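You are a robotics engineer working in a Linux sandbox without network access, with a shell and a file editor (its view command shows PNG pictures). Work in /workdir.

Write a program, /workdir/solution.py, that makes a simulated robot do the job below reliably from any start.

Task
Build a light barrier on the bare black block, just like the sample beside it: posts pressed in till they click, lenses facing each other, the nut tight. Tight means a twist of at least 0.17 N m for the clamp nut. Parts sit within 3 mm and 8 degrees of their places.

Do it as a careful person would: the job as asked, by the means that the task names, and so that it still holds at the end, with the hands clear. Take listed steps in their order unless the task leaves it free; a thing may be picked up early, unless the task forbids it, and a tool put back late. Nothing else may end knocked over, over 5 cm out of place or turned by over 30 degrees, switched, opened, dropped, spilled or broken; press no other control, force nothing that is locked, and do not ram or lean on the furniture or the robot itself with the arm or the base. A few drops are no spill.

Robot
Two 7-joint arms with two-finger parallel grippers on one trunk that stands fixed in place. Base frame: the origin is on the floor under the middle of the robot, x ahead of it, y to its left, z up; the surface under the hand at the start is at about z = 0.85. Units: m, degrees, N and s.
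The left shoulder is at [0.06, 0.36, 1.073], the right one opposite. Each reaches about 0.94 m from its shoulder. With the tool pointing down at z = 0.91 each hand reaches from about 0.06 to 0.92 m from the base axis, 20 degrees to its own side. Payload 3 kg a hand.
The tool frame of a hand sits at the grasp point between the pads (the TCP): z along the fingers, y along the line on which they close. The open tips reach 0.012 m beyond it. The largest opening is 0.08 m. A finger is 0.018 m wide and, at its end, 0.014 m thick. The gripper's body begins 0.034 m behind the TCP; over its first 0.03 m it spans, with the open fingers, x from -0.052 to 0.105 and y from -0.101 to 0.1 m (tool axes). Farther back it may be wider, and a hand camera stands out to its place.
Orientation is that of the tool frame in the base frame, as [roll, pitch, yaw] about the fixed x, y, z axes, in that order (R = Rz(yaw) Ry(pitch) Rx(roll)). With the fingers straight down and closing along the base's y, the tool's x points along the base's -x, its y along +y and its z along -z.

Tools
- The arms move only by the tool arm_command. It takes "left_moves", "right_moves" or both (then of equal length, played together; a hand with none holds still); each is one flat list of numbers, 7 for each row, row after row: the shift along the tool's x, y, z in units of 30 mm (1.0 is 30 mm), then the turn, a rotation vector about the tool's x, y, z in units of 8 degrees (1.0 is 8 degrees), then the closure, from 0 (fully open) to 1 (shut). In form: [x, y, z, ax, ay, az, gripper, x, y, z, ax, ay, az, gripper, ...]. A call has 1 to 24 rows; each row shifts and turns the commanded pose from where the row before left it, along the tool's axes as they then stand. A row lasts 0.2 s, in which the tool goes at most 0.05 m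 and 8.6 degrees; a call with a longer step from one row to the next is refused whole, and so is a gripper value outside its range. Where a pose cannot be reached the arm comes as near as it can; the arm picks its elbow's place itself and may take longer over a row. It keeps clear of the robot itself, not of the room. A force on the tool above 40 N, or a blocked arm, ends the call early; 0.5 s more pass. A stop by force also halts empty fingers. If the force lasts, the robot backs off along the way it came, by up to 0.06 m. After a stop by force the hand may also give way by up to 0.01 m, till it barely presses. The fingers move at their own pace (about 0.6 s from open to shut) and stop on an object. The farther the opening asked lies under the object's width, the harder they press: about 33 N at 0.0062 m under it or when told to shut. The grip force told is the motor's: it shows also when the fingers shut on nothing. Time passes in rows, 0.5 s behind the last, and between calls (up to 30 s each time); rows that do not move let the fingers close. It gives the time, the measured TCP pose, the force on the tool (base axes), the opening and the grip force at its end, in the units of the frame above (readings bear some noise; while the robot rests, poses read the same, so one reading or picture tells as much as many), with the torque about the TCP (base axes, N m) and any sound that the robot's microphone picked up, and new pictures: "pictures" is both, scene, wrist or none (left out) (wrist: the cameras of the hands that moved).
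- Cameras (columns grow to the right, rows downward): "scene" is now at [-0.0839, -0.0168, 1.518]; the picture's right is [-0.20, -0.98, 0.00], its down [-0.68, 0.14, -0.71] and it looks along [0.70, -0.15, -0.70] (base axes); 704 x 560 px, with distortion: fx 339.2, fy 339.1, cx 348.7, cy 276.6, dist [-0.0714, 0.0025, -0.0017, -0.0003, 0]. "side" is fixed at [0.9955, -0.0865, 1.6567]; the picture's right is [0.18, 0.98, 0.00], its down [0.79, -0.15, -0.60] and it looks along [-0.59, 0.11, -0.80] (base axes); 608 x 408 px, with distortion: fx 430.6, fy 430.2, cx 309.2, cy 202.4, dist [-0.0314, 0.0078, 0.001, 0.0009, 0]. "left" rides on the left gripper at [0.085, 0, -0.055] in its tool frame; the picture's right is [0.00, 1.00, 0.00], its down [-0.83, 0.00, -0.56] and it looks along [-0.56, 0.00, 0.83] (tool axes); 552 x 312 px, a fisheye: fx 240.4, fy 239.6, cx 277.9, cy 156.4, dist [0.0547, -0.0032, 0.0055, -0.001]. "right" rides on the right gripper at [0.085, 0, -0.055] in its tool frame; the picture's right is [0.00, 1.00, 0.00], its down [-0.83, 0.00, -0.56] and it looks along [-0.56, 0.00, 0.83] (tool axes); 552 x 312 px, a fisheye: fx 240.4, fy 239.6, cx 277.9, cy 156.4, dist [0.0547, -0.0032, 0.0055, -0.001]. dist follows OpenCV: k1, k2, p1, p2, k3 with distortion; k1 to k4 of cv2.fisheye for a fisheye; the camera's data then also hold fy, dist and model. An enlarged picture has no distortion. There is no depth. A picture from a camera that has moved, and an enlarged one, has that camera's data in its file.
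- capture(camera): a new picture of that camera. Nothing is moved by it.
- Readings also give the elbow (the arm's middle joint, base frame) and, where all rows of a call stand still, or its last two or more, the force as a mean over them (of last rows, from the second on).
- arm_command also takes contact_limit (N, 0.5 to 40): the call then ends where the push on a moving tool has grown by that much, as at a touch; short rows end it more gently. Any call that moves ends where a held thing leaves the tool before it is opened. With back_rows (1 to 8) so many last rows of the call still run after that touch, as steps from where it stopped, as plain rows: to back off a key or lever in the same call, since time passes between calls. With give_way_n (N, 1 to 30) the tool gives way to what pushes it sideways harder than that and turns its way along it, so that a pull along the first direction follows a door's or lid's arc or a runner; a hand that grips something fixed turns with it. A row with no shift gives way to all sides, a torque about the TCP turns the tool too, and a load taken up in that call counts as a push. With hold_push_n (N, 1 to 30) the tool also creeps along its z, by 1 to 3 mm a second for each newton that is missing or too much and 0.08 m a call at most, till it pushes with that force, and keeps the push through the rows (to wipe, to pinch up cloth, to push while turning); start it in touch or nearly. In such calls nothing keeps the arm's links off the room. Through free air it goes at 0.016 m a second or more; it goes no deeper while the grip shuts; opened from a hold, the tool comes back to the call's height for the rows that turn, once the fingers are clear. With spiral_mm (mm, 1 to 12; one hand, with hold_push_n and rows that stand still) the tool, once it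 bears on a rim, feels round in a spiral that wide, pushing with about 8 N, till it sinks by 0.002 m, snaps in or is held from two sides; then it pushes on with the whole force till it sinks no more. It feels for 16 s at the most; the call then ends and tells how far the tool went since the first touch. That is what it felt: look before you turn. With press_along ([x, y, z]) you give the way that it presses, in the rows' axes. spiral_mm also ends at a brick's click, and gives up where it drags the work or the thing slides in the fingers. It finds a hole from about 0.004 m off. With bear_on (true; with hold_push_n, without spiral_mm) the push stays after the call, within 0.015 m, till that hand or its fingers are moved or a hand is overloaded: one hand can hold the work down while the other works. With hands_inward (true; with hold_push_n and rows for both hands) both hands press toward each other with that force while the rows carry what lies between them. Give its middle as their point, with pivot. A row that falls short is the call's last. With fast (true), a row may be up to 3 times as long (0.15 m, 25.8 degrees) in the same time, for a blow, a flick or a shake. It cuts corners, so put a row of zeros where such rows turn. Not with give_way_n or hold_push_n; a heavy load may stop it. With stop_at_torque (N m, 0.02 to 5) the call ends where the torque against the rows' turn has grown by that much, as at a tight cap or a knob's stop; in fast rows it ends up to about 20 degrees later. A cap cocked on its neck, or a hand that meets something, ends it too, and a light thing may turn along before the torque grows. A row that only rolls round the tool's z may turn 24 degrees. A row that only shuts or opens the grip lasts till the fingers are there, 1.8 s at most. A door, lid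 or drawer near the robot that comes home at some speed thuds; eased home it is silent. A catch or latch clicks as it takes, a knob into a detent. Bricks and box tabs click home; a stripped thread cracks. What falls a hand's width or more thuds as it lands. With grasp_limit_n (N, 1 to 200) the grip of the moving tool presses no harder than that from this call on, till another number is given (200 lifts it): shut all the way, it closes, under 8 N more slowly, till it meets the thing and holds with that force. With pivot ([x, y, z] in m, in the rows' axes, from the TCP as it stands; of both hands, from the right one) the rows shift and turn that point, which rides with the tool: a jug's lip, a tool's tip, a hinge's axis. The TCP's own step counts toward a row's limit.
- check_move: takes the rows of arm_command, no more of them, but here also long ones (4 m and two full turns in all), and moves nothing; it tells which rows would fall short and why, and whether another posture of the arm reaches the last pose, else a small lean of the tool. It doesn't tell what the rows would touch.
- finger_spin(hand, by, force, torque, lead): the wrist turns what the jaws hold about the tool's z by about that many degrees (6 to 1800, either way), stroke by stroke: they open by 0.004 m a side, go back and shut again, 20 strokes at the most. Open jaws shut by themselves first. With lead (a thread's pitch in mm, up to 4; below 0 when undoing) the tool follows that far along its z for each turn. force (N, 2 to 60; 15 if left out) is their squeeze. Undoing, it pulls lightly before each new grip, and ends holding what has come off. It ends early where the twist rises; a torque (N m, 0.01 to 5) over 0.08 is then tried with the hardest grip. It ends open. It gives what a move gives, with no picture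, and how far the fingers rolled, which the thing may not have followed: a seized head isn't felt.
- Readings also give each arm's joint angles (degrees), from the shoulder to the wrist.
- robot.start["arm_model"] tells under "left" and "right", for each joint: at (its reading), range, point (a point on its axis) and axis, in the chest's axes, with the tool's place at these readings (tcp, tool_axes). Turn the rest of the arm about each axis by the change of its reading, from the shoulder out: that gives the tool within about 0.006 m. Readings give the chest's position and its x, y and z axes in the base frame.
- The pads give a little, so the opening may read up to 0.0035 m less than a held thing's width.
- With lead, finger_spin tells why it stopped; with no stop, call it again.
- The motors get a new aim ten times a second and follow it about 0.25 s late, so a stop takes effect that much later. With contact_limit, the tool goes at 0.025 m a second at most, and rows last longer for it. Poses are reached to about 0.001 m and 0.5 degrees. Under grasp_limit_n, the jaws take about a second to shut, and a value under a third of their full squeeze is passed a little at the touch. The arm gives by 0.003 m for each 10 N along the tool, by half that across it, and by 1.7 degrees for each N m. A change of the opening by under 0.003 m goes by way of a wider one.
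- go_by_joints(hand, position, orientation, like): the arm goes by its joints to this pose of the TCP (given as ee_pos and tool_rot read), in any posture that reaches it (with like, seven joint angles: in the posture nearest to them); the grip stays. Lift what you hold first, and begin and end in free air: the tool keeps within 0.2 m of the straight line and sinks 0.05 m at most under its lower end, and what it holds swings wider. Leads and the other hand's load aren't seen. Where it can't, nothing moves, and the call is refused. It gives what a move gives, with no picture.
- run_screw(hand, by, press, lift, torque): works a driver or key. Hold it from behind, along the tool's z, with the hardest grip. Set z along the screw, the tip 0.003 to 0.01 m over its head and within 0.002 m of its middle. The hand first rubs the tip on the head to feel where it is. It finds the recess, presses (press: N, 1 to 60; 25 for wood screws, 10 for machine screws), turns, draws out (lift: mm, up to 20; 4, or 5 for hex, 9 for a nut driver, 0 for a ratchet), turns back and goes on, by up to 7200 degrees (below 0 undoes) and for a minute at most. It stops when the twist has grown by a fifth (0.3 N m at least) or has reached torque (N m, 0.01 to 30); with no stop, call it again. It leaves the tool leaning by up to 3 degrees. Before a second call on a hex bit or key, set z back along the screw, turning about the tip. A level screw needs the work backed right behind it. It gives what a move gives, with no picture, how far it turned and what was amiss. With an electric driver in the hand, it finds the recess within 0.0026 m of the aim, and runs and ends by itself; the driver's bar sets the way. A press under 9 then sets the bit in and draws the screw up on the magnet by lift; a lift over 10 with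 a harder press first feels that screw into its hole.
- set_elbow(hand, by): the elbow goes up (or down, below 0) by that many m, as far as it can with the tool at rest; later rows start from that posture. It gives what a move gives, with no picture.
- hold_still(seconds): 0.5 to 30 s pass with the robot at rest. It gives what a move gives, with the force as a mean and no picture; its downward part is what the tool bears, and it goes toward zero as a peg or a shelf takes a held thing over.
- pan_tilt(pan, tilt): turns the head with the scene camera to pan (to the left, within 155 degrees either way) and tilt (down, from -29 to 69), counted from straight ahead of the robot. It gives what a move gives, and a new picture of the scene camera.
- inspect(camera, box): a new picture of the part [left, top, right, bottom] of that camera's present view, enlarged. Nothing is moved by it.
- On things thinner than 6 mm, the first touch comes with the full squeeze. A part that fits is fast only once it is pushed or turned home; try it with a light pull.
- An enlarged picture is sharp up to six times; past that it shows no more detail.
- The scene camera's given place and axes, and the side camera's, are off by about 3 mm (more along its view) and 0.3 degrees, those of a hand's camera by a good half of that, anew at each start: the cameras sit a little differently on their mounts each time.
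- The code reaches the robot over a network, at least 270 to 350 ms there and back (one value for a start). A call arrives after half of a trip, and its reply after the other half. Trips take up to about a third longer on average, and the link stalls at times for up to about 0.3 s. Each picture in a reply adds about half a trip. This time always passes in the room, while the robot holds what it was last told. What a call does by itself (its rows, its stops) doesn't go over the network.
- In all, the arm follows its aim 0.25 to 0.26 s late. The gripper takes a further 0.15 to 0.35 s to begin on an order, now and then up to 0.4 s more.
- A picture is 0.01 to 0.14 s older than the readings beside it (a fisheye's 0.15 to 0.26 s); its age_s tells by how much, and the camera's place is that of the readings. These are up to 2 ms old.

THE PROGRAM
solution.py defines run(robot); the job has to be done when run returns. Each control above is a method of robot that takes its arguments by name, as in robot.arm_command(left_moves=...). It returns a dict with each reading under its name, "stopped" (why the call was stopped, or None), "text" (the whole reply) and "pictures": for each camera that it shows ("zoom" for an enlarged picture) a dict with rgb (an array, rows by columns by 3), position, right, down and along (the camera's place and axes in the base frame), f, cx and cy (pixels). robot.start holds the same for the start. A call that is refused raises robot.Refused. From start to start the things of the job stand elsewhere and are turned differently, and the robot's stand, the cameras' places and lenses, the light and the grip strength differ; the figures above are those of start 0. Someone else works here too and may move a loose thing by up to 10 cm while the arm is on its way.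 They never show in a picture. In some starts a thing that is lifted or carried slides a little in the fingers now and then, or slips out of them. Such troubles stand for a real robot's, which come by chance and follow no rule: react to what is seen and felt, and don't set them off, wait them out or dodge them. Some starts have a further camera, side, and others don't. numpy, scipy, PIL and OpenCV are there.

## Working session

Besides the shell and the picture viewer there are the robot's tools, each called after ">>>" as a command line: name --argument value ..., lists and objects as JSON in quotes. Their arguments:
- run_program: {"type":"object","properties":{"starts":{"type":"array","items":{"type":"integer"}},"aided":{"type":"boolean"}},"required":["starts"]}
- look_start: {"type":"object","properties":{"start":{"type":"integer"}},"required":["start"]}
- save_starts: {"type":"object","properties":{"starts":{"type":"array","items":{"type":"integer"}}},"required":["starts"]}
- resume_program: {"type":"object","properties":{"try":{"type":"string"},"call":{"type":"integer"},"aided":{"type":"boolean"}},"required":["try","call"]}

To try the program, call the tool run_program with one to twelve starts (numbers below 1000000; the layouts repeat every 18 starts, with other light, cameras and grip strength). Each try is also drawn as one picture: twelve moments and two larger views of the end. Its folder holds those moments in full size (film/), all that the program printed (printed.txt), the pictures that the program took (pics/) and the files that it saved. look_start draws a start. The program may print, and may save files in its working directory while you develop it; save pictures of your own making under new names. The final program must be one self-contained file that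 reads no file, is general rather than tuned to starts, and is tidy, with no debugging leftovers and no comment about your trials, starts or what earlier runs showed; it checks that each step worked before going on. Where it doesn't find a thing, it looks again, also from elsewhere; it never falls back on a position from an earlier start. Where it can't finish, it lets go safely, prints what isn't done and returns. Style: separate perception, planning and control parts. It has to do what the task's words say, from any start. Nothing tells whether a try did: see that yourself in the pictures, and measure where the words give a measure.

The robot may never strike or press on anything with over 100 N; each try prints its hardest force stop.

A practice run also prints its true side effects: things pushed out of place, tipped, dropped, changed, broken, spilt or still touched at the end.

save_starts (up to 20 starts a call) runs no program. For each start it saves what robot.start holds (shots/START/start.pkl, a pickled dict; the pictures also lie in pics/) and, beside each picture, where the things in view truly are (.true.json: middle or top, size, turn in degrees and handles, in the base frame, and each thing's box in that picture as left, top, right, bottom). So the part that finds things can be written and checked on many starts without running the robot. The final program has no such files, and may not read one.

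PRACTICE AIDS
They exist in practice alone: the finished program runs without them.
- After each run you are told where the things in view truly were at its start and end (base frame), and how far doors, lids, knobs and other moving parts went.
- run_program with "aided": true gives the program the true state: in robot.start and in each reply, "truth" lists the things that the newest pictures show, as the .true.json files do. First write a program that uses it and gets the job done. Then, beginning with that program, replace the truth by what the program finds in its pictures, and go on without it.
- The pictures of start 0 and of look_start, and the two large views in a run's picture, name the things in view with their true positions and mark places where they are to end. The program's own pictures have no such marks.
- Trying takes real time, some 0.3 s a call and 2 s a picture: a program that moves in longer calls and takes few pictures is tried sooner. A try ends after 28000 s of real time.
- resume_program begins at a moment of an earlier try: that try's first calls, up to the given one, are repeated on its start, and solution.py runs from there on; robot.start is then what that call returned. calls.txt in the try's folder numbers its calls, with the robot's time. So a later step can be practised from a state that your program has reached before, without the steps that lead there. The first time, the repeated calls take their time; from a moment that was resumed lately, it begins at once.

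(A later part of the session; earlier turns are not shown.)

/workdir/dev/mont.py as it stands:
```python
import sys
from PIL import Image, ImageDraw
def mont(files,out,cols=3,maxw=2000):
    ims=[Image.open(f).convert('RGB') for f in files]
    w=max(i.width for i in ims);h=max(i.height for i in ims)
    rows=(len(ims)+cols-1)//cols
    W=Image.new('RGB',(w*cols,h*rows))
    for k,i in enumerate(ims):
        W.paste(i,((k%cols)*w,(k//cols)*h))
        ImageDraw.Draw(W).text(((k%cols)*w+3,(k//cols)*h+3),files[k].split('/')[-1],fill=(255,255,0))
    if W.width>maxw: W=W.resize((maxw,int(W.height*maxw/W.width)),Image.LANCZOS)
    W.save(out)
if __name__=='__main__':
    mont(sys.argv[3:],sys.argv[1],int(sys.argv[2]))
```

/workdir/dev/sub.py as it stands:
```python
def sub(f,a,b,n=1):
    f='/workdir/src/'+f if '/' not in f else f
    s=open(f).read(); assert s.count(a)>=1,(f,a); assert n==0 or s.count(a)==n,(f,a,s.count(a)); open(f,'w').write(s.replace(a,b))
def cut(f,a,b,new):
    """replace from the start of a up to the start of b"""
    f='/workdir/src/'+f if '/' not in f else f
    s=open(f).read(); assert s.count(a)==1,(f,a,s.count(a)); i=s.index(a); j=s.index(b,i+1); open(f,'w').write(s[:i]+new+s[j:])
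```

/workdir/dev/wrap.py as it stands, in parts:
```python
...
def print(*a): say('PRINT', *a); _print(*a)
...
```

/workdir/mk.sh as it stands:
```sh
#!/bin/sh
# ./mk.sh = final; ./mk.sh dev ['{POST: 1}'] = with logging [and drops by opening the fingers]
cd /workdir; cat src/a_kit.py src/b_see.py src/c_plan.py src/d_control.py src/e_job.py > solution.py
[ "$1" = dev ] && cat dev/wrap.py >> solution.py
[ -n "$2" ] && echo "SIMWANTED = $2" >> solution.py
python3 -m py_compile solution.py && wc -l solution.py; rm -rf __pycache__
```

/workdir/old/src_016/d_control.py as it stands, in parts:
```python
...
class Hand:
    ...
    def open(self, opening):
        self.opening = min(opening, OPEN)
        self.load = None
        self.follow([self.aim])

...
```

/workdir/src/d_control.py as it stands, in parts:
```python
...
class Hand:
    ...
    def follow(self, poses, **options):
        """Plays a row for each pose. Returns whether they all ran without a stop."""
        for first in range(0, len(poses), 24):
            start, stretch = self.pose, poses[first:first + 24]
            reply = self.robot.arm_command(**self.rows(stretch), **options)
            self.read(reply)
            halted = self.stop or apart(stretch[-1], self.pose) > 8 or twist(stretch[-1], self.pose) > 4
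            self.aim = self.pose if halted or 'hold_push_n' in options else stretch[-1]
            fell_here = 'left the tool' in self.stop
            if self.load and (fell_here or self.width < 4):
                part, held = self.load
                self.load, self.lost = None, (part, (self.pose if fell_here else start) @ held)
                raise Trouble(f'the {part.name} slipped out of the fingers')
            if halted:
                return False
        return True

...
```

```bash
cd /workdir; sed -i "s/elif l.startswith('twist_against 0.2'): .*/elif l.startswith('twist_against 0.2'): out.append('T'+l.split()[1][2:]+':'+l.split()[3])/" dev/ev.py; python3 dev/ev.py 022 | sed 's/<pick the fingers/<fingers/g; s/plan_step there is no way to take hold of the/NOWAY/g; s/ slipped out of the fingers//g' | cut -c1-1500
```

```text
022_start0 |ampL p28.4 |strL #60 <fingers met something on their way to the clamp strap> |strL p46.2 |nutL p61.2 |posL #200 SIM #200 <insert the post> |posL rel #224 off(110.5,-17.4,t0) |posL l22 t68 #253 off(0.7,-16.4,t0) pS27.7 |posR #275 DROP #275 <insert the post> |posR rel #298 <fingers did not close on the post> |posR rel #320 off(88.9,15.6,t90) |posR l-43 t47 #344 off(81.1,26.6,t0) #345 off(81.1,12.0,t0) p38.1 #351 off(80.3,26.0,t0) #352 off(81.1,14.5,t0) p37.1 #360 off(80.4,26.3,t0) #361 off(79.2,16.2,t0) p39.1 #367 off(81.5,25.1,t0) #368 off(80.7,15.3,t0) p37.4 #375 <insert the post does not go into its seat> #376 off(37.4,15.6,t90) |posR l-43 t47 #403 off(81.5,26.4,t0) #404 off(80.1,12.9,t0) p41.0 #412 off(81.4,25.1,t0) #413 off(80.7,14.8,t0) p39.7 #421 off(80.8,26.4,t0) #422 off(79.9,13.0,t0) p35.3 p35.1 #431 off(81.4,25.4,t0) #432 off(79.8,15.4,t0) p40.1 #439 <insert the post does not go into its seat> #441 off(175.7,-39.6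,t0) |posR l-43 t47 #468 off(80.7,27.2,t0) #469 off(80.5,10.8,t0) pS28.2 |senR #493 DROP #493 <insert the sender head> |senR rel #512 off(0.4,-1.2,t90) |senR l15 t49 rel #532 off(0.4,0.0,t26) |senR p80.0 |recR #582 SIM #582 <insert the receiver head> |recR p80.1 T28:1 T28:1 The light barrier is built.
022_start1 |ampL p28.2 #47 off(1.9,0.2,t1) |strR #72 off(1.0,-0.2,t9) #74 off(0.4,0.3,t1) p46.0 |nutR p61.0 |posR #209 SIM #209 <insert the post> |posL #234 off(1.7,-13.9,t0) pS28.2 |posL #259 off(1.4,-16.9,t0) pS28.1 |senL #280 SIM #280 <insert the sender head> |senL l8 rel #296 off(0.4,0.4,t90) |senL l15 t49 rel #316 off(0.8,-0.4,t26) |senL p80.3 |recL rel #374 SIM #374 <set_down the receiver head> |recL p81.4 #400 off(1.1,-0.7,t9) T28:1 T28:1 The light barrier is built.
022_start5 |ampL p28.6 |strR p45.8 |nutR p60.6 |posL #188 SIM #188 <insert the post> |posL l15 t49 rel #218 <fingers met something on their way to the post> #230 <NOWAY post> #242 <NOWAY post> |posL l29 t61 rel #255 <fingers met something on their way to the post> |posL l29 #269 <fingers met something on their way to the post> #281 <NOWAY post> #292 <NOWAY post> #303 <NOWAY post> |posL l22 rel #320 <fingers did not close on the post> Giving up: the fingers did not close on the post. Not done: the post is not in its place; the post is no
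022_start7 |ampR p28.8 #50 off(1.9,-0.1,t1) |strR #70 off(1.8,0.4,t0) p46.0 |nutL p60.6 |posL #204 SIM #204 <insert the post> |posL pS26.9 |posR l15 #241 off(1.2,-15.0,t0) pS28.2 |senR l-29 rel #263 SIM #263 <set_down the sender head> |senR t49 rel #282 off(0.8,-0.4,t131) |senR l15 t49 rel #302 off(1.0,0.0,t26) |senR rel |senL p80.2 |recR rel #376 SIM #376 <set_down the receiver head> |recR rel |recL #413 <insert the receiver head has to be taken hold of anew> #415 off(0.1,-0.3,t9) |recL p80.2 T28:1 T28:1 The light barrier is built.
022_start8 |ampL rel |ampL p27.9 #66 off(1.9,0.3,t0) |strL p45.9 |nutL p61.2 |posL #214 SIM #214 <insert the post> |posL rel #233 <fingers did not close on the post> #260 <NOWAY post> #269 <NOWAY post> #278 <NOWAY post> #288 <NOWAY post> #298 <NOWAY post> #308 <NOWAY post> #318 <NOWAY post> #329 <NOWAY post> Giving up: there is no way to take hold of the post. Not done: the post is not in its place; the post is no
022_start11 |ampR p28.0 #51 off(1.7,0.0,t1) |strR p45.8 |nutR p61.0 |posR #202 SIM #202 <insert the post> #216 <NOWAY post> #229 <NOWAY post> #243 <NOWAY post> #256 <NOWAY post> #270 <NOWAY post> #284 <NOWAY post> #298 <NOWAY post> #312 <NOWAY post> #325 <NOWAY post> Giving up: there is no way to take hold of the post. Not done: the post is not in its place; the post is no
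022_start12 |ampL p28.2 |strL #63 <recheck the clamp strap is not where it was> |strL p46.2 |nutL p60.7 |posR #204 SIM #204 <insert the post> |posL rel #225 off(230.2,0.4,t119) |posL l22 t68 #253 off(0.7,-15.1,t1) p33.6 p32.5 #263 off(0.3,0.0,t0) #264 off(0.5,-15.1,t0) p32.4 p31.5 #274 off(0.8,0.0,t1) #275 off(0.5,-14.9,t1) p34.5 p33.7 #285 off(0.6,0.0,t1) #286 off(1.4,-16.1,t1) p34.0 p33.5 #294 <insert the post does not go into its seat> #295 off(109.3,-65.1,t1) |posL l22 t68 #324 off(0.6,-15.2,t0) p33.3 p32.3 #330 off(0.4,-0.1,t0) #331 off(0.4,-13.9,t0) p35.0 p34.7 #341 off(0.4,3.0,t1) #342 off(1.5,-10.8,t1) p34.3 p33.5 #349 off(0.5,3.1,t1) #350 off(1.0,-11.6,t1) p32.3 p31.9 #358 <insert the post does not go into its seat> #359 off(110.7,-59.5,t1) |posL l22 t68 #385 off(1.1,-15.8,t0) p32.8 p31.8 #391 off(0.2,0.7,t0) #392 off(0.9,-14.8,t0) p33.8 p32.9 #402 off(0.4,0.3,t1) #403 off(0.9,-15.1,t1) p33.9 p33.1 #413 off(0.2,0.2,t1) #414 off(1.1,-15.5,t1) p32.7 p31.7 #422 <insert the post does not go into its seat> #423 off(108.4,-64.2,t1) |posL l22 t68 #452 off(1.8,3.0,t0) #453 off(1.7,-12.1,t0) p36.5 p35.2 #463 off(1.9,2.2,t0) #464 off(1.8,-12.5,t0) p34.5 p33.0 #474 off(2.1,2.3,t1) #475 off(3.2,-12.2,t1) p36.3 p35.6 #485 off(1.9,2.9,t1) #486 off(2.8,-13.2,t1) p35.0 p34.1 #494 <insert the post does not go into its seat> #495 off(109.4,-61.3,t1) |posL l22 t68 #523 off(0.6,1.5,t1) #524 off(0.4,-13.5,t1) p31.9 p30.7 #534 off(0.4,1.5,t0) #535 off(1.7,-13.2,t0) p33.6 p32.7 #542 off(0.
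022_start13 |ampL p28.5 #57 <view the left hand did not get to where it should> |strL p45.9 |nutL p60.9 |posR #230 SIM #230 <insert the post> #240 <NOWAY post> #254 <NOWAY post> #268 <NOWAY post> #282 <NOWAY post> #296 <NOWAY post> #310 <NOWAY post> #324 <NOWAY post> #338 <NOWAY post> #352 <NOWAY post> Giving up: there is no way to take hold of the post. Not done: the post is not in its place; the post is no
```

```bash
cd /workdir && for s in 0 1 5 7 8 11 12 13; do echo == $s; grep -h "SIMDROP post\|examine_post\|locate_post" runs/022_start$s/log.txt | cut -c1-130 | head -7; done
```

```text
== 0
 385.2 #200 SIMDROP post [552.7  38.8 930.6]
 401.7 #207 locate_post near [552.8  38.8 870. ] reach 110 score 101 tilt 89 err [ 0.7  0.  -1.1] 13.9 tilt 90
 418.5 #213 locate_post near [561.5  10.4 854.8] reach 20 score 335 tilt 90 err [ 0.6  0.2 -0.3] 34.4 tilt 90
 418.5 #213 examine_post face 3 tilt 90 err [0.6 0.2 0. ] -62.7 tilt 90
 480.0 #234 locate_post near [ 556.3 -108.3  870. ] reach 110 score 310 tilt 90 err [ 0.1  0.7 -0.8] 83.9 tilt 90
 501.1 #241 locate_post near [ 556.6 -108.3  855.2] reach 20 score 452 tilt 90 err [ 0.4  0.6 -0.2] -86.1 tilt 90
 501.1 #241 examine_post face 3 tilt 90 err [0.4 0.6 0. ] 0.2 tilt 90
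== 1
 394.9 #209 SIMDROP post [651.2  59.7 887.7]
 419.5 #218 locate_post near [651.2  59.8 870. ] reach 110 score 160 tilt 1 err [ 0.4 -0.4 -0.3] 1.9
 440.6 #225 locate_post near [618.4  76.6 875.2] reach 20 score 252 tilt 0 err [ 0.2 -0.4  0.1] -0.5
 440.6 #225 examine_post face 0 tilt 0 err [ 0.2 -0.4  0.5] -0.5
== 5
 368.1 #188 SIMDROP post [528.2 195.4 930.4]
 379.2 #194 locate_post near [528.2 195.5 870. ] reach 110 score 74 tilt 2 err [-0.4  0.1  1.1] -1.0
 396.8 #200 locate_post near [528.2 195.5 870. ] reach 110 score 65 tilt 1 err [-0.8  0.   0.5] 0.8
 417.5 #207 locate_post near [658.2 195.5 870. ] reach 110 score 81 tilt 90 err [202.6  75.3 -13.7] -81.3
 440.2 #214 locate_post near [727.4 273.4 896.3] reach 20 score 120 tilt 173 err [219.3 100.4  11.9] -84.1
 440.2 #214 examine_post face 5 tilt 173 err [219.3 100.4  11.9] -84.1
 487.8 #224 locate_post near [746.9 295.1 870. ] reach 110 score 169 tilt 178 err [247.9  91.8  -8.6] -1.4
== 7
 379.9 #204 SIMDROP post [694.9 147.4 922.5]
 390.8 #210 locate_post near [694.8 147.4 870. ] reach 110 score 142 tilt 5 err [-0.4  0.5 -1.7] 1.5
 410.9 #217 locate_post near [692.3 146.7 903.8] reach 20 score 171 tilt 0 err [0.1 0.4 0. ] -0.1
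 410.9 #217 examine_post face 0 tilt 0 err [ 0.1  0.4 -1.5] -0.1
== 8
 414.3 #214 SIMDROP post [549.  189.5 931.3]
 422.0 #220 locate_post near [548.9 189.5 870. ] reach 110 score 99 tilt 89 err [-45.6 123.8 -28.8] 83.2
 433.2 #225 locate_post near [561.9 194.5 859.1] reach 20 score 142 tilt 91 err [-33.3 150.5 -18.5] -80.5
 433.2 #225 examine_post face 3 tilt 91 err [-33.3 150.5 -18.5] -80.5
 482.8 #241 locate_post near [579.9 214.4 870. ] reach 110 score 45 tilt 93 err [ 50.8 112.8  -2.5] 79.7
 503.7 #248 locate_post near [579.9 214.4 870. ] reach 110 score 54 tilt 32 err [ 65.7 163.   10.1] 27.0
 524.2 #255 locate_post near [709.9 214.4 870. ] reach 110 score 137 tilt 90 err [139.  232.6 -26.9] 78.8
== 11
 370.9 #202 SIMDROP post [558.5  52.2 901.2]
 385.8 #209 locate_post near [558.5  52.1 870. ] reach 110 score 197 tilt 99 err [ 0.8  1.6 -1.6] 11.7 tilt 101
 407.5 #216 locate_post near [534.   93.8 888.1] reach 20 score 373 tilt 100 err [ 0.4  0.8 -0.6] 4.0 tilt 101
 407.5 #216 examine_post face 3 tilt 100 err [ 0.4  0.8 -0.6] 4.0 tilt 101
 440.5 #222 locate_post near [533.5  92.9 870. ] reach 110 score 192 tilt 93 err [ 0.3  0.6 -2.2] 60.5 tilt 101
 459.9 #229 locate_post near [533.2  92.5 887.1] reach 20 score 386 tilt 101 err [ 0.3  1.  -1. ] 3.0 tilt 101
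 459.9 #229 examine_post face 4 tilt 101 err [ 0.3  1.  -1. ] 3.0 tilt 101
== 12
 365.4 #204 SIMDROP post [557.9 153.2 932.7]
 377.8 #210 locate_post near [557.8 153.2 870. ] reach 110 score 271 tilt 109 err [ 22.2 -12.2  30.2] 25.0 tilt 119
 400.2 #217 locate_post near [604.2 196.5 902.6] reach 20 score 200 tilt 119 err [-0.8 -0.7  0.3] 0.6 tilt 119
 400.2 #217 examine_post face 2 tilt 119 err [-0.8 -0.7  0.3] 0.6 tilt 119
 464.7 #235 locate_post near [388.3  85.5 870. ] reach 110 score 261 tilt 92 err [-1.3  1.   1. ] 0.5 tilt 90
 485.4 #242 locate_post near [388.2  84.9 859.1] reach 20 score 497 tilt 90 err [-0.6  0.4  0.3] 0.4 tilt 90
 485.4 #242 examine_post face 2 tilt 90 err [-0.6  0.4  0. ] 0.4 tilt 90
== 13
 425.4 #230 SIMDROP post [529.7 129.5 931.6]
 427.9 #234 locate_post near [529.7 129.5 870. ] reach 110 score 114 tilt 87 err [-5.2  4.6 -1.2] 44.8 tilt 90
 446.9 #240 locate_post near [453.6 162.9 856.6] reach 20 score 381 tilt 90 err [ 0.2  0.1 -0.4] -0.0 tilt 90
 446.9 #240 examine_post face 2 tilt 90 err [0.2 0.1 0. ] -0.0 tilt 90
 492.7 #247 locate_post near [457.9 150.2 870. ] reach 110 score 161 tilt 92 err [0.1 0.2 2.6] 9.3 tilt 90
 513.3 #254 locate_post near [457.9 150.3 860.7] reach 20 score 293 tilt 90 err [ 0.4  0.  -0.2] 0.1 tilt 90
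 513.3 #254 examine_post face 1 tilt 90 err [0.4 0.  0. ] 0.1 tilt 90
```

```bash
cd /workdir && sed -n '/#242 /,/#266 /p' runs/022_start12/log.txt | cut -c1-220; cd dev; python3 rec.py 022_start12 252 259 | cut -c1-520; ls ../runs/022_start12/film | head -20
```

```text
 485.4 #242 locate_post near [388.2  84.9 859.1] reach 20 score 497 tilt 90 err [-0.6  0.4  0.3] 0.4 tilt 90
 485.4 #242 examine_post face 2 tilt 90 err [-0.6  0.4  0. ] 0.4 tilt 90
 485.4 #242 plan_step post left cost 9.4 lean 22 tilt 68 at [ -0. -10.  30.] 
 505.0 #248 pick done
 518.3 #252 fit_block [ 0.3  0.3 -0.  -0.2  0.  -0. ] 1.00 n52 err [-0.1 -0.1  0. ] 0.6
 518.3 #252 examine_load w11.6 true-off [-0.3  0.3  0.2] -0.2 tilt 1
 520.4 #253 examine_load w11.6 true-off [ -0.5   0.5 -15.1] -0.2 tilt 1
 529.6 #259     {'hold_push_n': 6, 'spiral_mm': 2} stopped in row 5 (left hand): the arm was blocked (hand on something outside); the commanded pose is now the measured one []
 529.6 #259 press (6, 2) snap False z 33.6
 531.3 #260     {'hold_push_n': 20} stopped in row 5 (left hand): the arm was blocked (hand on something outside); the commanded pose is now the measured one []
 531.3 #260 press (20,) snap False z 32.5
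 534.3 #263 fit_block [-0.4  0.3 -0.  -0.1  0.  -0. ] 1.00 n48 err [-0.1  0.3  0. ] 0.4
 534.3 #263 examine_load w11.2 true-off [-0.1  0.3  0. ] -0.1
 536.4 #264 examine_load w11.2 true-off [ -0.2   0.5 -15.1] -0.2
 541.4 #269 settle left [-0.8 -0.5 -0.7] 0.4
 545.2 #270     {'hold_push_n': 6, 'spiral_mm': 2} stopped in row 5 (left hand): the arm was blocked (hand on something outside); the commanded pose is now the measured one []
 545.2 #270 press (6, 2) snap False z 32.4
 546.9 #271     {'hold_push_n': 20} stopped in row 5 (left hand): the arm was blocked (hand on something outside); the commanded pose is now the measured one []
 546.9 #271 press (20,) snap False z 31.5
 550.0 #274 fit_block [ 0.2 -0.1  0.  -0.1  0.  -0. ] 1.00 n49 err [-0.   0.1  0. ] 0.4
 550.0 #274 examine_load w11.3 true-off [-0.5 -0.6  0. ] 0.5 tilt 1
 552.1 #275 examine_load w11.1 true-off [ -0.2  -0.5 -14.9] 0.5 tilt 1
 557.0 #280 settle left [0.5 0.9 0. ] 0.2
 558.8 #281     {'hold_push_n': 6, 'spiral_mm': 4} stopped in row 5 (left hand): the arm was blocked; the commanded pose is now the measured one []
 558.8 #281 press (6, 4) snap False z 34.5
 560.5 #282     {'hold_push_n': 20} stopped in row 5 (left hand): the arm was blocked (hand on something outside); the commanded pose is now the measured one []
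 560.5 #282 press (20,) snap False z 33.7
 563.5 #285 fit_block [ 0.2  0.   0.  -0.1  0.  -0. ] 1.00 n47 err [ 0.1 -0.1  0. ] 0.3
 563.5 #285 examine_load w11.1 true-off [-0.4 -0.4  0. ] 0.4 tilt 1
 565.6 #286 examine_load w11.1 true-off [  0.1  -1.4 -16.1] 0.3 tilt 1
 574.4 #292     {'hold_push_n': 6, 'spiral_mm': 6} stopped in row 5 (left hand): the arm was blocked (hand on something outside); the commanded pose is now the measured one []
 574.4 #292 press (6, 6) snap False z 34.0
 576.2 #293     {'hold_push_n': 20} stopped in row 5 (left hand): the arm was blocked (hand on something outside); the commanded pose is now the measured one []
 576.2 #293 press (20,) snap False z 33.5
 578.2 #294 TROUBLE insert the post does not go into its seat
 578.2 #294 PRINT Trying again: the post does not go into its seat.
 583.6 #295 examine_load w11.3 true-off [-84.  -69.9 -65.1] -6.9 tilt 1
 585.3 #296     {'contact_limit': 8} stopped in row 4 (left hand): the force on the tool changed by as much as was asked; the commanded pose now lies on the row's line, as far along as th []
 588.1 #298 set_down done
 604.3 #305 locate_post near [472.3 109.5 870. ] reach 110 score 232 tilt 90 err [-0.7 -0.2  0.1] 0.9 tilt 90
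 624.5 #312 locate_post near [474.2 109.2 858.1] reach 20 score 421 tilt 90 err [-0.3  0.1  0.2] 0.5 tilt 90
 624.5 #312 examine_post face 2 tilt 90 err [-0.3  0.1  0. ] 0.5 tilt 90
 624.5 #312 plan_step post left cost 9.0 lean 22 tilt 68 at [ -0. -10.  30.] 
 644.2 #320 pick done
 651.1 #323 fit_block [-0.3  0.2 -0.  -0.1  0.   0. ] 1.00 n50 err [0.1 0.3 0. ] 0.2
 651.1 #323 examine_load w11.3 true-off [-0.4 -0.   0.5] 0.4
 653.2 #324 examine_load w11.3 true-off [ -0.5  -0.3 -15.2] 0.4
 658.0 #326     {'hold_push_n': 6, 'spiral_mm': 2} stopped in row 5 (left hand): the arm was blocked (hand on something outside); the commanded pose is now the measured one []
 658.0 #326 press (6, 2) snap False z 33.3
 659.6 #327     {'hold_push_n': 20} stopped in row 5 (left hand): the arm was blocked (hand on something outside); the commanded pose is now the measured one []
 659.6 #327 press (20,) snap False z 32.3
 662.7 #330 fit_block [ 0.3  0.3 -0.  -0.1  0.   0. ] 1.00 n50 err [0.6 0.2 0. ] 0.1
 662.7 #330 examine_load w11.3 true-off [-0.3 -0.2 -0.1] 0.1
 664.7 #331 examine_load w11.3 true-off [ -0.   -0.4 -13.9] 0.0
 672.7 #337     {'hold_push_n': 6, 'spiral_mm': 2} stopped in row 5 (left hand): the arm was blocked (hand on something outside); the commanded pose is now the measured one []
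 672.7 #337 press (6, 2) snap False z 35.0
 674.2 #338     {'hold_push_n': 20} stopped in row 4 (left hand): the arm was blocked (hand on something outside); the commanded pose is now the measured one []
 674.2 #338 press (20,) snap False z 34.7
 677.3 #341 fit_block [-0.1 -0.3 -0.  -0.1  0.  -0. ] 1.00 n49 err [0.3 0.1 0. ] -0.0
 677.3 #341 examine_load w11.3 true-off [ 0.4 -0.   3. ] 0.3 tilt 1
 679.4 #342 examine_load w11.3 true-off [  0.8   1.3 -10.8] 0.4 tilt 1
 684.9 #345     {'hold_push_n': 6, 'spiral_mm': 4} stopped in row 5 (left hand): the arm was blocked; the commanded pose is now the measured one []
 684.9 #345 press (6, 4) snap False z 34.3
 686.5 #346     {'hold_push_n': 20} stopped in row 5 (left hand): the arm was blocked (hand on something outside); the commanded pose is now the measured one []
 686.5 #346 press (20,) snap False z 33.5
 689.6 #349 fit_block [ 0.2  0.2  0.  -0.1  0.  -0. ] 1.00 n48 err [ 0.5 -0.   0. ] -0.1
 689.6 #349 examine_load w11.0 true-off [0.1 0.5 3.1] 0.1 tilt 1
 691.6 #350 examine_load w11.0 true-off [  0.5   0.9 -11.6] 0.0 tilt 1
 700.2 #356     {'hold_push_n': 6, 'spiral_mm': 6} stopped in row 5 (left hand): the arm was blocked (hand on something outside); the commanded pose is now the measured one []
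 700.2 #356 press (6, 6) snap False z 32.3
 701.7 #357     {'hold_push_n': 20} stopped in row 4 (left hand): the arm was blocked (hand on something outside); the commanded pose is now the measured one []
 701.7 #357 press (20,) snap False z 31.9
 703.7 #358 TROUBLE insert the post does not go into its seat
 703.7 #358 PRINT Trying again: the post does not go into its seat.
 709.0 #359 examine_load w11.0 true-off [-86.5 -69.1 -59.5] -6.9 tilt 1
 710.8 #360     {'contact_limit': 8} stopped in row 4 (left hand): the force on the tool changed by as much as was asked; the commanded pose now lies on the row's line, as far along as th []
 713.6 #362 set_down done
 729.7 #369 locate_post near [472.3 109.5 870. ] reach 110 score 237 tilt 91 err [-1.  -0.7 -0.3] 0.7 tilt 90
 750.5 #376 locate_post near [475.8 110.6 857.8] reach 20 score 420 tilt 90 err [-0.5 -0.3  0.2] 0.8 tilt 90
 750.5 #376 examine_post face 2 tilt 90 err [-0.5 -0.3  0. ] 0.8 tilt 90
 750.5 #376 plan_step post left cost 9.0 lean 22 tilt 68 at [ -0. -10.  30.] 
 768.1 #381 pick done
 774.9 #384 fit_block [-0.5 -0.1 -0.   0.   0.  -0. ] 1.00 n48 err [0.2 0.3 0. ] -0.1
 774.9 #384 examine_load w11.2 true-off [-0.2 -0.3  1.5] 0.1
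 777.0 #385 examine_load w11.2 true-off [ -1.1   0.1 -15.8] 0.0
 781.2 #387     {'hold_push_n': 6, 'spiral_mm': 2} stopped in row 5 (left hand): the arm was blocked (hand on something outside); the commanded pose is now the measured one []
 781.2 #387 press (6, 2) snap False z 32.8
 782.8 #388     {'hold_push_n': 20} stopped in row 5 (left hand): the arm was blocked (hand on something outside); the commanded pose is now the measured one []
 782.8 #388 press (20,) snap False z 31.8
 785.8 #391 fit_block [ 0.1  0.2 -0.  -0.1  0.  -0. ] 1.00 n48 err [0.4 0.3 0. ] -0.2
 785.8 #391 examine_load w11.2 true-off [-0.2 -0.1  0.7] -0.2
 787.9 #392 examine_load w11.2 true-off [ -0.5   0.8 -14.8] -0.2
 796.4 #398     {'hold_push_n': 6, 'spiral_mm': 2} stopped in row 5 (left hand): the arm was blocked (hand on something outside); the commanded pose is now the measured one []
 796.4 #398 press (6, 2) snap False z 33.8
 798.1 #399     {'hold_push_n': 20} stopped in row 5 (left hand): the arm was blocked (hand on something outside); the commanded pose is now the measured one []
 798.1 #399 press (20,) snap False z 32.9
 801.1 #402 fit_block [ 0.4  0.1 -0.  -0.1  0.  -0. ] 1.00 n49 err [0.7 0.1 0. ] 0.7
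 801.1 #402 examine_load w11.1 true-off [0.2 0.4 0.3] 0.0 tilt 1
 803.2 #403 examine_load w11.2 true-off [  0.8   0.4 -15.1] 0.0 tilt 1
 810.6 #409     {'hold_push_n': 6, 'spiral_mm': 4} stopped in row 5 (left hand): the arm was blocked; the commanded pose is now the measured one []
 810.6 #409 press (6, 4) snap False z 33.9
 812.3 #410     {'hold_push_n': 20} stopped in row 5 (left hand): the arm was blocked (hand on something outside); the commanded pose is now the measured one []
 812.3 #410 press (20,) snap False z 33.1
 815.3 #413 fit_block [ 0.   0.1 -0.  -0.1  0.  -0. ] 1.00 n50 err [-0.3  0.1  0. ] 0.6
 815.3 #413 examine_load w11.2 true-off [-0.2 -0.1  0.2] 0.1 tilt 1
 817.4 #414 examine_load w11.2 true-off [ -0.2   1.1 -15.5] 0.1 tilt 1
 826.6 #420     {'hold_push_n': 6, 'spiral_mm': 6} stopped in row 5 (left hand): the arm was blocked (hand on something outside); the commanded pose is now the measured one []
 826.6 #420 press (6, 6) snap False z 32.7
 828.4 #421     {'hold_push_n': 20} stopped in row 5 (left hand): the arm was blocked (hand on something outside); the commanded pose is now the measured one []
 828.4 #421 press (20,) snap False z 31.7
 830.4 #422 TROUBLE insert the post does not go into its seat
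 830.4 #422 PRINT Trying again: the post does not go into its seat.
 835.8 #423 examine_load w11.0 true-off [-84.1 -68.4 -64.2] -7.0 tilt 1
 837.7 #424     {'contact_limit': 8} stopped in row 4 (left hand): the force on the tool changed by as much as was asked; the commanded pose now lies on the row's line, as far along as th []
 840.5 #426 set_down done
 856.7 #433 locate_post near [472.3 109.5 870. ] reach 110 score 240 tilt 90 err [-0.5 -0.6 -0.2] -0.2 tilt 90
 877.8 #440 locate_post near [474.3 108.7 857.8] reach 20 score 390 tilt 90 err [-0.2 -0.2 -0.1] -0.2 tilt 90
 877.8 #440 examine_post face 1 tilt 90 err [-0.2 -0.2  0. ] -0.2 tilt 90
 877.8 #440 plan_step post left cost 9.0 lean 22 tilt 68 at [ 0. 10. 30.] 
 899.9 #449 pick done
 906.5 #452 fit_block [-0.1  0.2 -0.  -0.1  0.  -0. ] 1.00 n50 err [-0.2  0.3  0. ] 0.5
 906.5 #452 examine_load w11.0 true-off [1.6 0.9 3. ] -0.0
 908.6 #453 examine_load w11.0 true-off [  1.7   0.4 -12.1] -0.0
 913.8 #458 settle left [0.6 0.8 0.8] 0.5
 916.0 #459     {'hold_push_n': 6, 'spiral_mm': 2} stopped in row 5 (left hand): the arm was blocked; the commanded pose is now the measured one []
 916.0 #459 press (6, 2) snap False z 36.5
 917.5 #460     {'hold_push_n': 20} stopped in row 4 (left hand): the arm was blocked (hand on something outside); the commanded pose is now the measured one []
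 917.5 #460 press (20,) snap False z 35.2
 920.5 #463 fit_block [ 0.4 -0.  -0.   0.   0.   0. ] 1.00 n46 err [ 0. -0.  0.] 0.5
 920.5 #463 examine_load w11.0 true-off [1.6 1.  2.2] -0.2
 922.5 #464 examine_load w11.0 true-off [  1.5   1.  -12.5] -0.2
 932.6 #470     {'hold_push_n': 6, 'spiral_mm': 2} stopped in row 5 (left hand): the arm was blocked (hand on something outside); the commanded pose is now the measured one []
 932.6 #470 press (6, 2) snap False z 34.5
 934.4 #471     {'hold_push_n': 20} stopped in row 5 (left hand): the arm was blocked (hand on something outside); the commanded pose is now the measured one []
 934.4 #471 press (20,) snap False z 33.0
 937.5 #474 fit_block [-0.2  0.3 -0.  -0.   0.  -0. ] 1.00 n47 err [0.1 0.4 0. ] 0.5
 937.5 #474 examine_load w11.1 true-off [1.7 1.3 2.3] 0.5 tilt 1
 939.5 #475 examine_load w11.1 true-off [  1.1   3.  -12.2] 0.5 tilt 1
 944.5 #480 settle left [-0.9  0.1  0.7] 0.2
 948.9 #481     {'hold_push_n': 6, 'spiral_mm': 4} stopped in row 5 (left hand): the arm was blocked (hand on something outside); the commanded pose is now the measured one []
 948.9 #481 press (6, 4) snap False z 36.3
 950.6 #482     {'hold_push_n': 20} stopped in row 5 (left hand): the arm was blocked (hand on something outside); the commanded pose is now the measured one []
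 950.6 #482 press (20,) snap False z 35.6
 953.6 #485 fit_block [ 0.1 -0.2 -0.  -0.1  0.  -0. ] 1.00 n47 err [0.1 0.2 0. ] 0.4
 953.6 #485 examine_load w11.0 true-off [1.5 1.1 2.9] 0.3 tilt 1
 955.7 #486 examine_load w11.0 true-off [  1.7   2.2 -13.2] 0.4 tilt 1
 966.2 #492     {'hold_push_n': 6, 'spiral_mm': 6} stopped in row 5 (left hand): the arm was blocked (hand on something outside); the commanded pose is now the measured one []
 966.2 #492 press (6, 6) snap False z 35.0
 967.9 #493     {'hold_push_n': 20} stopped in row 5 (left hand): the arm was blocked (hand on something outside); the commanded pose is now the measured one []
 967.9 #493 press (20,) snap False z 34.1
 969.9 #494 TROUBLE insert the post does not go into its seat
 969.9 #494 PRINT Trying again: the post does not go into its seat.
 975.4 #495 examine_load w11.0 true-off [-85.2 -68.7 -61.3] -5.8 tilt 1
 977.0 #496     {'contact_limit': 8} stopped in row 4 (left hand): the force on the tool changed by as much as was asked; the commanded pose now lies on the row's line, as far along as th []
 980.1 #498 set_down done
 996.1 #505 locate_post near [472.3 109.5 870. ] reach 110 score 233 tilt 91 err [ 0.  -0.4 -0.4] 0.0 tilt 90
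1016.3 #512 locate_post near [475.9 110.9 857.7] reach 20 score 434 tilt 90 err [ 0.3 -0.3  0.2] -0.0 tilt 90
1016.3 #512 examine_post face 1 tilt 90 err [ 0.3 -0.3  0. ] -0.0 tilt 90
1016.3 #512 plan_step post left cost 9.0 lean 22 tilt 68 at [ 0. 10. 30.] 
1040.5 #520 pick done
1047.1 #523 fit_block [-0.   0.1  0.  -0.1  0.  -0. ] 1.00 n49 err [0.1 0.2 0. ] 0.3
1047.1 #523 examine_load w11.5 true-off [0.4 0.4 1.5] 0.0 tilt 1
1049.2 #524 examine_load w11.5 true-off [  0.4   0.1 -13.5] 0.1 tilt 1
1057.3 #530     {'hold_push_n': 6, 'spiral_mm': 2} stopped in row 5 (left hand): the arm was blocked (hand on something outside); the commanded pose is now the measured one []
1057.3 #530 press (6, 2) snap False z 31.9
1059.2 #531     {'hold_push_n': 20} stopped in row 5 (left hand): the arm was blocked (hand on something outside); the commanded pose is now the measured one []
1059.2 #531 press (20,) snap False z 30.7
1062.2 #534 fit_block [-0.   0.2 -0.  -0.   0.  -0. ] 1.00 n48 err [0.2 0.3 0. ] 0.2
1062.2 #534 examine_load w11.1 true-off [-0.2  0.4  1.5] 0.1
1064.2 #535 examine_load w11.1 true-off [  0.1   1.7 -13.2] 0.2
1068.8 #538     {'hold_push_n': 6, 'spiral_mm': 2} stopped in row 5 (left hand): the arm was blocked (hand on something outside); the commanded pose is now the measured one []
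1068.8 #538 press (6, 2) snap False z 33.6
1070.5 #539     {'hold_push_n': 20} stopped in row 5 (left hand): the arm was blocked (hand on something outside); the commanded pose is now the measured one []
< truncated lines 174-201 >
...2 -0.3  0.5] 0.2
1175.2 #592 examine_load w11.4 true-off [ -0.8  -0.2 -15. ] 0.1
1180.2 #597 settle left [ 0.5 -0.7 -1. ] 0.3
1183.0 #598     {'hold_push_n': 6, 'spiral_mm': 2} stopped in row 5 (left hand): the arm was blocked; the commanded pose is now the measured one []
1183.0 #598 press (6, 2) snap False z 35.2
1184.8 #599     {'hold_push_n': 20} stopped in row 5 (left hand): the arm was blocked (hand on something outside); the commanded pose is now the measured one []
1184.8 #599 press (20,) snap False z 33.5
1187.9 #602 fit_block [ 0.2  0.2 -0.  -0.1  0.  -0. ] 1.00 n50 err [0.6 0.1 0. ] -0.2
1187.9 #602 examine_load w11.2 true-off [-0.1 -0.6  0.8] 0.2 tilt 1
1190.0 #603 examine_load w11.2 true-off [ -0.1  -0.2 -15.1] 0.2 tilt 1
1195.0 #608 settle left [ 0.4  0.3 -1. ] 0.4
1197.8 #609     {'hold_push_n': 6, 'spiral_mm': 2} stopped in row 5 (left hand): the arm was blocked (hand on something outside); the commanded pose is now the measured one []
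1197.8 #609 press (6, 2) snap False z 35.7
1199.6 #610 press (20,) snap False z 35.4
1200.6 #611     {'contact_limit': 8} stopped in row 1 (left hand): the arm was blocked; the commanded pose is now the measured one []
1203.4 #614 fit_block [-0.4 -0.  -0.   0.   0.  -0. ] 1.00 n46 err [0.4 0.4 0. ] -0.1
1203.4 #614 examine_load w11.2 true-off [-0.5 -0.  -0.2] 0.1 tilt 1
1205.5 #615 examine_load w11.2 true-off [ -0.3  -0.4 -16.9] 0.0 tilt 1
1209.8 #619     {'hold_push_n': 6, 'spiral_mm': 4} stopped in row 3 (left hand): the arm was blocked (hand on something outside); the commanded pose is now the measured one []
1209.8 #619 press (6, 4) snap False z 35.6
1211.3 #620     {'hold_push_n': 20} stopped in row 4 (left hand): the arm was blocked (hand on something outside); the commanded pose is now the measured one []
1211.3 #620 press (20,) snap False z 33.4
1214.3 #623 fit_block [ 0.2 -0.  -0.  -0.   0.  -0. ] 1.00 n47 err [0.5 0.2 0. ] -0.1
1214.3 #623 examine_load w11.2 true-off [-0.3 -0.6 -0.4] -0.0 tilt 1
1216.4 #624 examine_load w11.2 true-off [ -0.4  -1.9 -15.8] -0.1 tilt 1
1221.4 #629 settle left [0.8 0.9 0.4] 0.2
1225.4 #630     {'hold_push_n': 6, 'spiral_mm': 6} stopped in row 5 (left hand): the arm was blocked (hand on something outside); the commanded pose is now the measured one []
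1225.4 #630 press (6, 6) snap False z 34.0
1227.1 #631     {'hold_push_n': 20} stopped in row 5 (left hand): the arm was blocked (hand on something outside); the commanded pose is now the measured one []
1227.1 #631 press (20,) snap False z 32.9
1229.1 #632 TROUBLE insert the post does not go into its seat
1229.1 #632 PRINT Trying again: the post does not go into its seat.
1234.4 #633 examine_load w11.2 true-off [-77.8 -82.8 -61.9] -5.9 tilt 1
1236.4 #634     {'contact_limit': 8} stopped in row 4 (left hand): the force on the tool changed by as much as was asked; the commanded pose now lies on the row's line, as far along as th []
1239.5 #636 set_down done
1255.6 #643 locate_post near [484.3  97.5 870. ] reach 110 score 219 tilt 91 err [-0.9 -0.9 -0.4] 0.9 tilt 90
1276.5 #650 locate_post near [485.   98.4 857.7] reach 20 score 414 tilt 90 err [-0.2 -0.7  0.4] 0.6 tilt 90
1276.5 #650 examine_post face 1 tilt 90 err [-0.2 -0.7  0. ] 0.6 tilt 90
1276.5 #650 plan_step post left cost 9.0 lean 22 tilt 68 at [ 0. 10. 30.] 
1293.4 #654 pick done
1300.0 #657 fit_block [-0.2  0.1 -0.  -0.1  0.  -0. ] 1.00 n47 err [0.5 0.4 0. ] 0.7
1300.0 #657 examine_load w10.7 true-off [1.9 1.1 1.2] -0.3 tilt 1
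1302.0 #658 examine_load w10.7 true-off [  1.6   0.2 -15.1] -0.3 tilt 1
1309.8 #663     {'hold_push_n': 6, 'spiral_mm': 2} stopped in row 5 (left hand): the arm was blocked (hand on something outside); the commanded pose is now the measured one []
1309.8 #663 press (6, 2) snap False z 34.4
1311.5 #664     {'hold_push_n': 20} stopped in row 5 (left hand): the arm was blocked (hand on something outside); the commanded pose is now the measured one []
1311.5 #664 press (20,) snap False z 33.7
1314.5 #667 fit_block [ 0.4  0.2  0.  -0.   0.   0. ] 1.00 n48 err [0.9 0.1 0. ] 0.7
1314.5 #667 examine_load w10.7 true-off [1.  1.6 1.3] 0.0 tilt 1
1316.7 #668 examine_load w10.7 true-off [  2.4   1.7 -14.4] -0.1 tilt 1
1325.7 #674     {'hold_push_n': 6, 'spiral_mm': 2} stopped in row 5 (left hand): the arm was blocked (hand on something outside); the commanded pose is now the measured one []
1325.7 #674 press (6, 2) snap False z 35.7
1327.5 #675     {'hold_push_n': 20} stopped in row 5 (left hand): the arm was blocked (hand on something outside); the commanded pose is now the measured one []
1327.5 #675 press (20,) snap False z 34.1
1330.6 #678 fit_block [ 0. -0. -0.  0.  0.  0.] 1.00 n47 err [-0.1  0.1  0. ] 0.7
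1330.6 #678 examine_load w10.7 true-off [1.7 1.6 1.3] 0.5 tilt 1
1332.7 #679 examine_load w10.7 true-off [  3.    1.8 -14. ] 0.6 tilt 1
1337.6 #684 settle left [-0.3 -0.8 -0.7] 0.4
1342.9 #685     {'hold_push_n': 6, 'spiral_mm': 4} stopped in row 5 (left hand): the arm was blocked (hand on something outside); the commanded pose is now the measured one []
1342.9 #685 press (6, 4) snap False z 34.7
1344.7 #686     {'hold_push_n': 20} stopped in row 5 (left hand): the arm was blocked (hand on something outside); the commanded pose is now the measured one []
1344.7 #686 press (20,) snap False z 32.9
1347.7 #689 fit_block [ 0.  -0.2 -0.  -0.   0.  -0. ] 1.00 n49 err [-0.3 -0.   0. ] 0.7
1347.7 #689 examine_load w10.8 true-off [1.8 1.6 1.6] 0.5 tilt 2
1349.8 #690 examine_load w10.8 true-off [  2.4   1.7 -13.3] 0.5 tilt 2
1354.8 #695 settle left [-0.2 -0.7 -1.1] 0.3
1358.4 #696     {'hold_push_n': 6, 'spiral_mm': 6} stopped in row 5 (left hand): the arm was blocked (hand on something outside); the commanded pose is now the measured one []
1358.4 #696 press (6, 6) snap False z 38.0
1360.4 #697 TROUBLE insert the post does not go into its seat
1360.4 #697 PRINT Trying again: the post does not go into its seat.
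1365.8 #698 examine_load w10.7 true-off [-78.  -78.7 -58.9] -5.0 tilt 2
1367.7 #699     {'contact_limit': 8} stopped in row 4 (left hand): the force on the tool changed by as much as was asked; the commanded pose now lies on the row's line, as far along as th []
1370.8 #701 set_down done
1387.0 #708 locate_post near [484.3  97.5 870. ] reach 110 score 224 tilt 91 err [-0.5  0.4 -1.4] 0.9 tilt 90
1407.6 #715 locate_post near [485.3  98.7 856.7] reach 20 score 409 tilt 90 err [-0.4  0.2  0.1] 0.6 tilt 90
1407.6 #715 examine_post face 1 tilt 90 err [-0.4  0.2  0. ] 0.6 tilt 90
1407.6 #715 plan_step post left cost 9.0 lean 22 tilt 68 at [ 0. 10. 30.] 
1428.9 #724 pick done
1435.4 #727 fit_block [-0.2 -0.1 -0.  -0.1  0.  -0. ] 1.00 n49 err [-0.5  0.1  0. ] 0.6
1435.4 #727 examine_load w11.5 true-off [ 0.5 -0.3  0.5] -0.3
1437.5 #728 examine_load w11.5 true-off [ -1.2  -0.5 -14.8] -0.3
1444.1 #731     {'hold_push_n': 6, 'spiral_mm': 2} stopped in row 5 (left hand): the arm was blocked (hand on something outside); the commanded pose is now the measured one []
1444.1 #731 press (6, 2) snap False z 33.5
1445.6 #732     {'hold_push_n': 20} stopped in row 4 (left hand): the arm was blocked (hand on something outside); the commanded pose is now the measured one []
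1445.6 #732 press (20,) snap False z 32.0
1448.7 #735 fit_block [ 0.1  0.2 -0.  -0.   0.  -0. ] 1.00 n48 err [-0.3  0.1  0. ] 0.6
1448.7 #735 examine_load w11.5 true-off [-0.6 -0.6  0.4] 0.6
1450.7 #736 examine_load w11.5 true-off [ -0.2  -0.5 -14.2] 0.5
1459.3 #742     {'hold_push_n': 6, 'spiral_mm': 2} stopped in row 5 (left hand): the arm was blocked (hand on something outside); the commanded pose is now the measured one []
1459.3 #742 press (6, 2) snap False z 34.4
1460.8 #743     {'hold_push_n': 20} stopped in row 4 (left hand): the arm was blocked (hand on something outside); the commanded pose is now the measured one []
1460.8 #743 press (20,) snap False z 33.9
1463.8 #746 fit_block [-0.   0.3 -0.  -0.1  0.  -0. ] 1.00 n48 err [-0.   0.3  0. ] 0.5
1463.8 #746 examine_load w11.5 true-off [ 0.3 -0.2 -0.2] -0.3
1465.9 #747 examine_load w11.5 true-off [  0.4  -0.4 -16.2] -0.3
1470.9 #752 settle left [ 0.8  0.1 -1.2] 0.3
1474.5 #753     {'hold_push_n': 6, 'spiral_mm': 4} stopped in row 5 (left hand): the arm was blocked (hand on something outside); the commanded pose is now the measured one []
1474.5 #753 press (6, 4) snap False z 44.5
1477.5 #756 fit_block [ 0.1 -0.1 -0.  -0.   0.  -0. ] 1.00 n47 err [-0.   0.1  0. ] 0.5
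1477.5 #756 examine_load w11.5 true-off [-0.5  0.  -0.5] 0.5
1479.6 #757 examine_load w11.5 true-off [ -0.7   0.2 -17.1] 0.5
1482.4 #758     {'hold_push_n': 6, 'spiral_mm': 6} stopped in row 5 (left hand): the arm was blocked (hand on something outside); the commanded pose is now the measured one []
1482.4 #758 press (6, 6) snap False z 33.3
1484.1 #759     {'hold_push_n': 20} stopped in row 5 (left hand): the arm was blocked (hand on something outside); the commanded pose is now the measured one []
1484.1 #759 press (20,) snap False z 32.1
1486.1 #760 TROUBLE insert the post does not go into its seat
1486.1 #760 PRINT Trying again: the post does not go into its seat.
1491.3 #761 examine_load w11.3 true-off [-75.  -81.6 -66.1] -5.1
1493.1 #762     {'contact_limit': 8} stopped in row 4 (left hand): the force on the tool changed by as much as was asked; the commanded pose now lies on the row's line, as far along as th []
1495.9 #764 set_down done
1511.9 #771 locate_post near [484.3  97.5 870. ] reach 110 score 217 tilt 91 err [-0.6 -0.1 -0.3] 1.0 tilt 90
1532.2 #778 locate_post near [485.2  98.2 857.8] reach 20 score 386 tilt 91 err [0.1 0.1 0.6] 0.6 tilt 90
1532.2 #778 examine_post face 2 tilt 90 err [0.1 0.1 0. ] 0.6 tilt 90
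1532.2 #778 plan_step post left cost 9.0 lean 22 tilt 68 at [ -0. -10.  30.] 
1556.9 #786 pick done
1563.5 #789 fit_block [-0.4  0.  -0.  -0.   0.  -0. ] 1.00 n49 err [-0.3  0.5  0. ] 0.5
1563.5 #789 examine_load w11.3 true-off [-0.  -0.2  0.4] 0.4
1565.6 #790 examine_load w11.3 true-off [ -0.1   1.  -16.5] 0.4
1570.6 #795 settle left [0.8 0.4 0.5] 0.1
1575.2 #796     {'hold_push_n': 6, 'spiral_mm': 2} stopped in row 5 (left hand): the arm was blocked (hand on something outside); the commanded pose is now the measured one []
1575.2 #796 press (6, 2) snap False z 34.5
1576.9 #797     {'hold_push_n': 20} stopped in row 5 (left hand): the arm was blocked (hand on something outside); the commanded pose is now the measured one []
1576.9 #797 press (20,) snap False z 33.7
1580.0 #800 fit_block [ 0.3  0.3 -0.  -0.2  0.  -0. ] 1.00 n50 err [0.1 0.4 0. ] 0.3
1580.0 #800 examine_load w11.3 true-off [ 0.1 -0.   1.4] 0.4 tilt 1
1582.0 #801 examine_load w11.3 true-off [  0.1  -0.2 -13.3] 0.5 tilt 1
1590.8 #807     {'hold_push_n': 6, 'spiral_mm': 2} stopped in row 5 (left hand): the arm was blocked (hand on something outside); the commanded pose is now the measured one []
1590.8 #807 press (6, 2) snap False z 34.0
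1592.7 #808     {'hold_push_n': 20} stopped in row 5 (left hand): the arm was blocked (hand on something outside); the commanded pose is now the measured one []
1592.7 #808 press (20,) snap False z 32.4
1595.7 #811 fit_block [ 0.2  0.2 -0.  -0.1  0.  -0. ] 1.00 n48 err [0.4 0.3 0. ] 0.2
1595.7 #811 examine_load w11.2 true-off [-0.3 -0.   1.1] 0.6 tilt 1
1597.8 #812 examine_load w11.2 true-off [  1.1   0.5 -14.3] 0.6 tilt 1
1606.0 #818     {'hold_push_n': 6, 'spiral_mm': 4} stopped in row 5 (left hand): the arm was blocked (hand on something outside); the commanded pose is now the measured one []
1606.0 #818 press (6, 4) snap False z 33.8
1607.7 #819     {'hold_push_n': 20} stopped in row 5 (left hand): the arm was blocked (hand on something outside); the commanded pose is now the measured one []
1607.7 #819 press (20,) snap False z 32.7
1610.7 #822 fit_block [-0.   0.  -0.  -0.1  0.  -0. ] 1.00 n47 err [0.4 0.4 0. ] 0.2
1610.7 #822 examine_load w11.2 true-off [-0.4 -0.5  1.7] 0.3
1612.8 #823 examine_load w11.2 true-off [  0.3  -1.  -14.3] 0.4
1619.3 #828     {'hold_push_n': 6, 'spiral_mm': 6} stopped in row 5 (left hand): the arm was blocked (hand on something outside); the commanded pose is now the measured one []
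1619.3 #828 press (6, 6) snap False z 34.2
1621.1 #829     {'hold_push_n': 20} stopped in row 5 (left hand): the arm was blocked (hand on something outside); the commanded pose is now the measured one []
1621.1 #829 press (20,) snap False z 33.1
1623.1 #830 TROUBLE insert the post does not go into its seat
1623.1 #830 PRINT Giving up: the post does not go into its seat.
1628.1 #831 examine_load w11.3 true-off [-100.2  -44.6  -62.9] -4.9
1629.7 #832     {'contact_limit': 8} stopped in row 4 (left hand): the force on the tool changed by as much as was asked; the commanded pose now lies on the row's line, as far along as th []
1632.5 #834 set_down done
1638.1 #837 PRINT Not done: the post is not in its place; the post is not in its place; the sender head is not in its place; the receiver head is not in its place; the nut is not tight.
252 inspect {'camera': 'left', 'box': [108, 94, 326, 312]}
253 4 {'contact_limit': 8} 520.4 [0.5604, 0.1826, 0.9215] [179.7, -68.0, -141.9] [0.1, -0.8, -0.3] 0.0116 [12.1, 39.8, -10.1, 92.4, 43.9, 108.2, 28.0] ["left joints allow a turn about the tool's z of: [290.0, -100.0]"]
254 1 {} 521.4 [0.5611, 0.1829, 0.92] [179.7, -68.0, -141.9] [-0.1, 0.4, -1.1] 0.0116 [12.0, 40.0, -10.0, 92.2, 43.9, 108.2, 28.0] ["left joints allow a turn about the tool's z of: [290.0, -100.0]"]
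255 1 {} 522.4 [0.561, 0.1818, 0.919] [179.7, -68.0, -142.0] [1.1, -0.3, 0.3] 0.0116 [12.1, 40.1, -10.0, 92.1, 44.0, 108.1, 28.0] ["left joints allow a turn about the tool's z of: [290.0, -100.0]"]
256 1 {} 523.4 [0.5613, 0.1827, 0.9199] [179.7, -68.0, -141.9] [0.6, -0.6, -0.3] 0.0116 [12.0, 40.0, -10.0, 92.2, 43.9, 108.2, 28.0] ["left joints allow a turn about the tool's z of: [290.0, -100.0]"]
257 1 {} 524.4 [0.5601, 0.1818, 0.9201] [179.7, -68.0, -142.0] [-0.6, -0.3, 0.0] 0.0116 [12.1, 39.9, -10.0, 92.5, 43.9, 108.0, 28.0] ["left joints allow a turn about the tool's z of: [290.0, -100.0]"]
258 1 {} 525.4 [0.5612, 0.1817, 0.919] [179.7, -68.0, -142.0] [0.3, -0.3, 0.5] 0.0116 [12.1, 40.1, -10.0, 92.1, 43.9, 108.1, 28.0] ["left joints allow a turn about the tool's z of: [290.0, -100.0]"]
259 5 {'hold_push_n': 6, 'press_along': [-0.9271838545667875, -3.087641294648583e-16, 0.374606593415912], 'spiral_mm': 2} 529.6 [0.5609, 0.1821, 0.9137] [-179.7, -67.8, -142.8] [-2.9, -0.4, 0.3] 0.0116 [12.0, 40.7, -9.7, 92.0, 43.7, 107.6, 27.4] ["left joints allow a turn about the tool's z of: [290.0, -100.0]", 'the left tool went since the first touch: [-0.0001, -0.0001, 0.0001]', 'the left wrist leant on something, up to 41 N', 'hardest press of base, trunk or arm so far: 39 N', 'stops so far: 1', 'stopped in ro
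00_0s.png
01_48s.png
02_101s.png
03_172s.png
04_269s.png
05_432s.png
06_603s.png
07_789s.png
08_995s.png
09_1229s.png
10_1520s.png
11_1638s.png
```

```bash
cd /workdir && ls runs/022_start12/; python3 -c "
from PIL import Image
for f in ['06_603s','07_789s','09_1229s']: print(Image.open('runs/022_start12/film/'+f+'.png').size)"; cd dev; python3 - <<'E'
from mont import mont
mont(['../runs/022_start12/film/'+f+'.png' for f in ['07_789s','09_1229s']],'/workdir/pics/a.png',2,1600)
E
```

```text
calls.txt
film
film.png
log.txt
pics
printed.txt
rec.pkl
solution.py
(640, 400)
(640, 400)
(640, 400)
```

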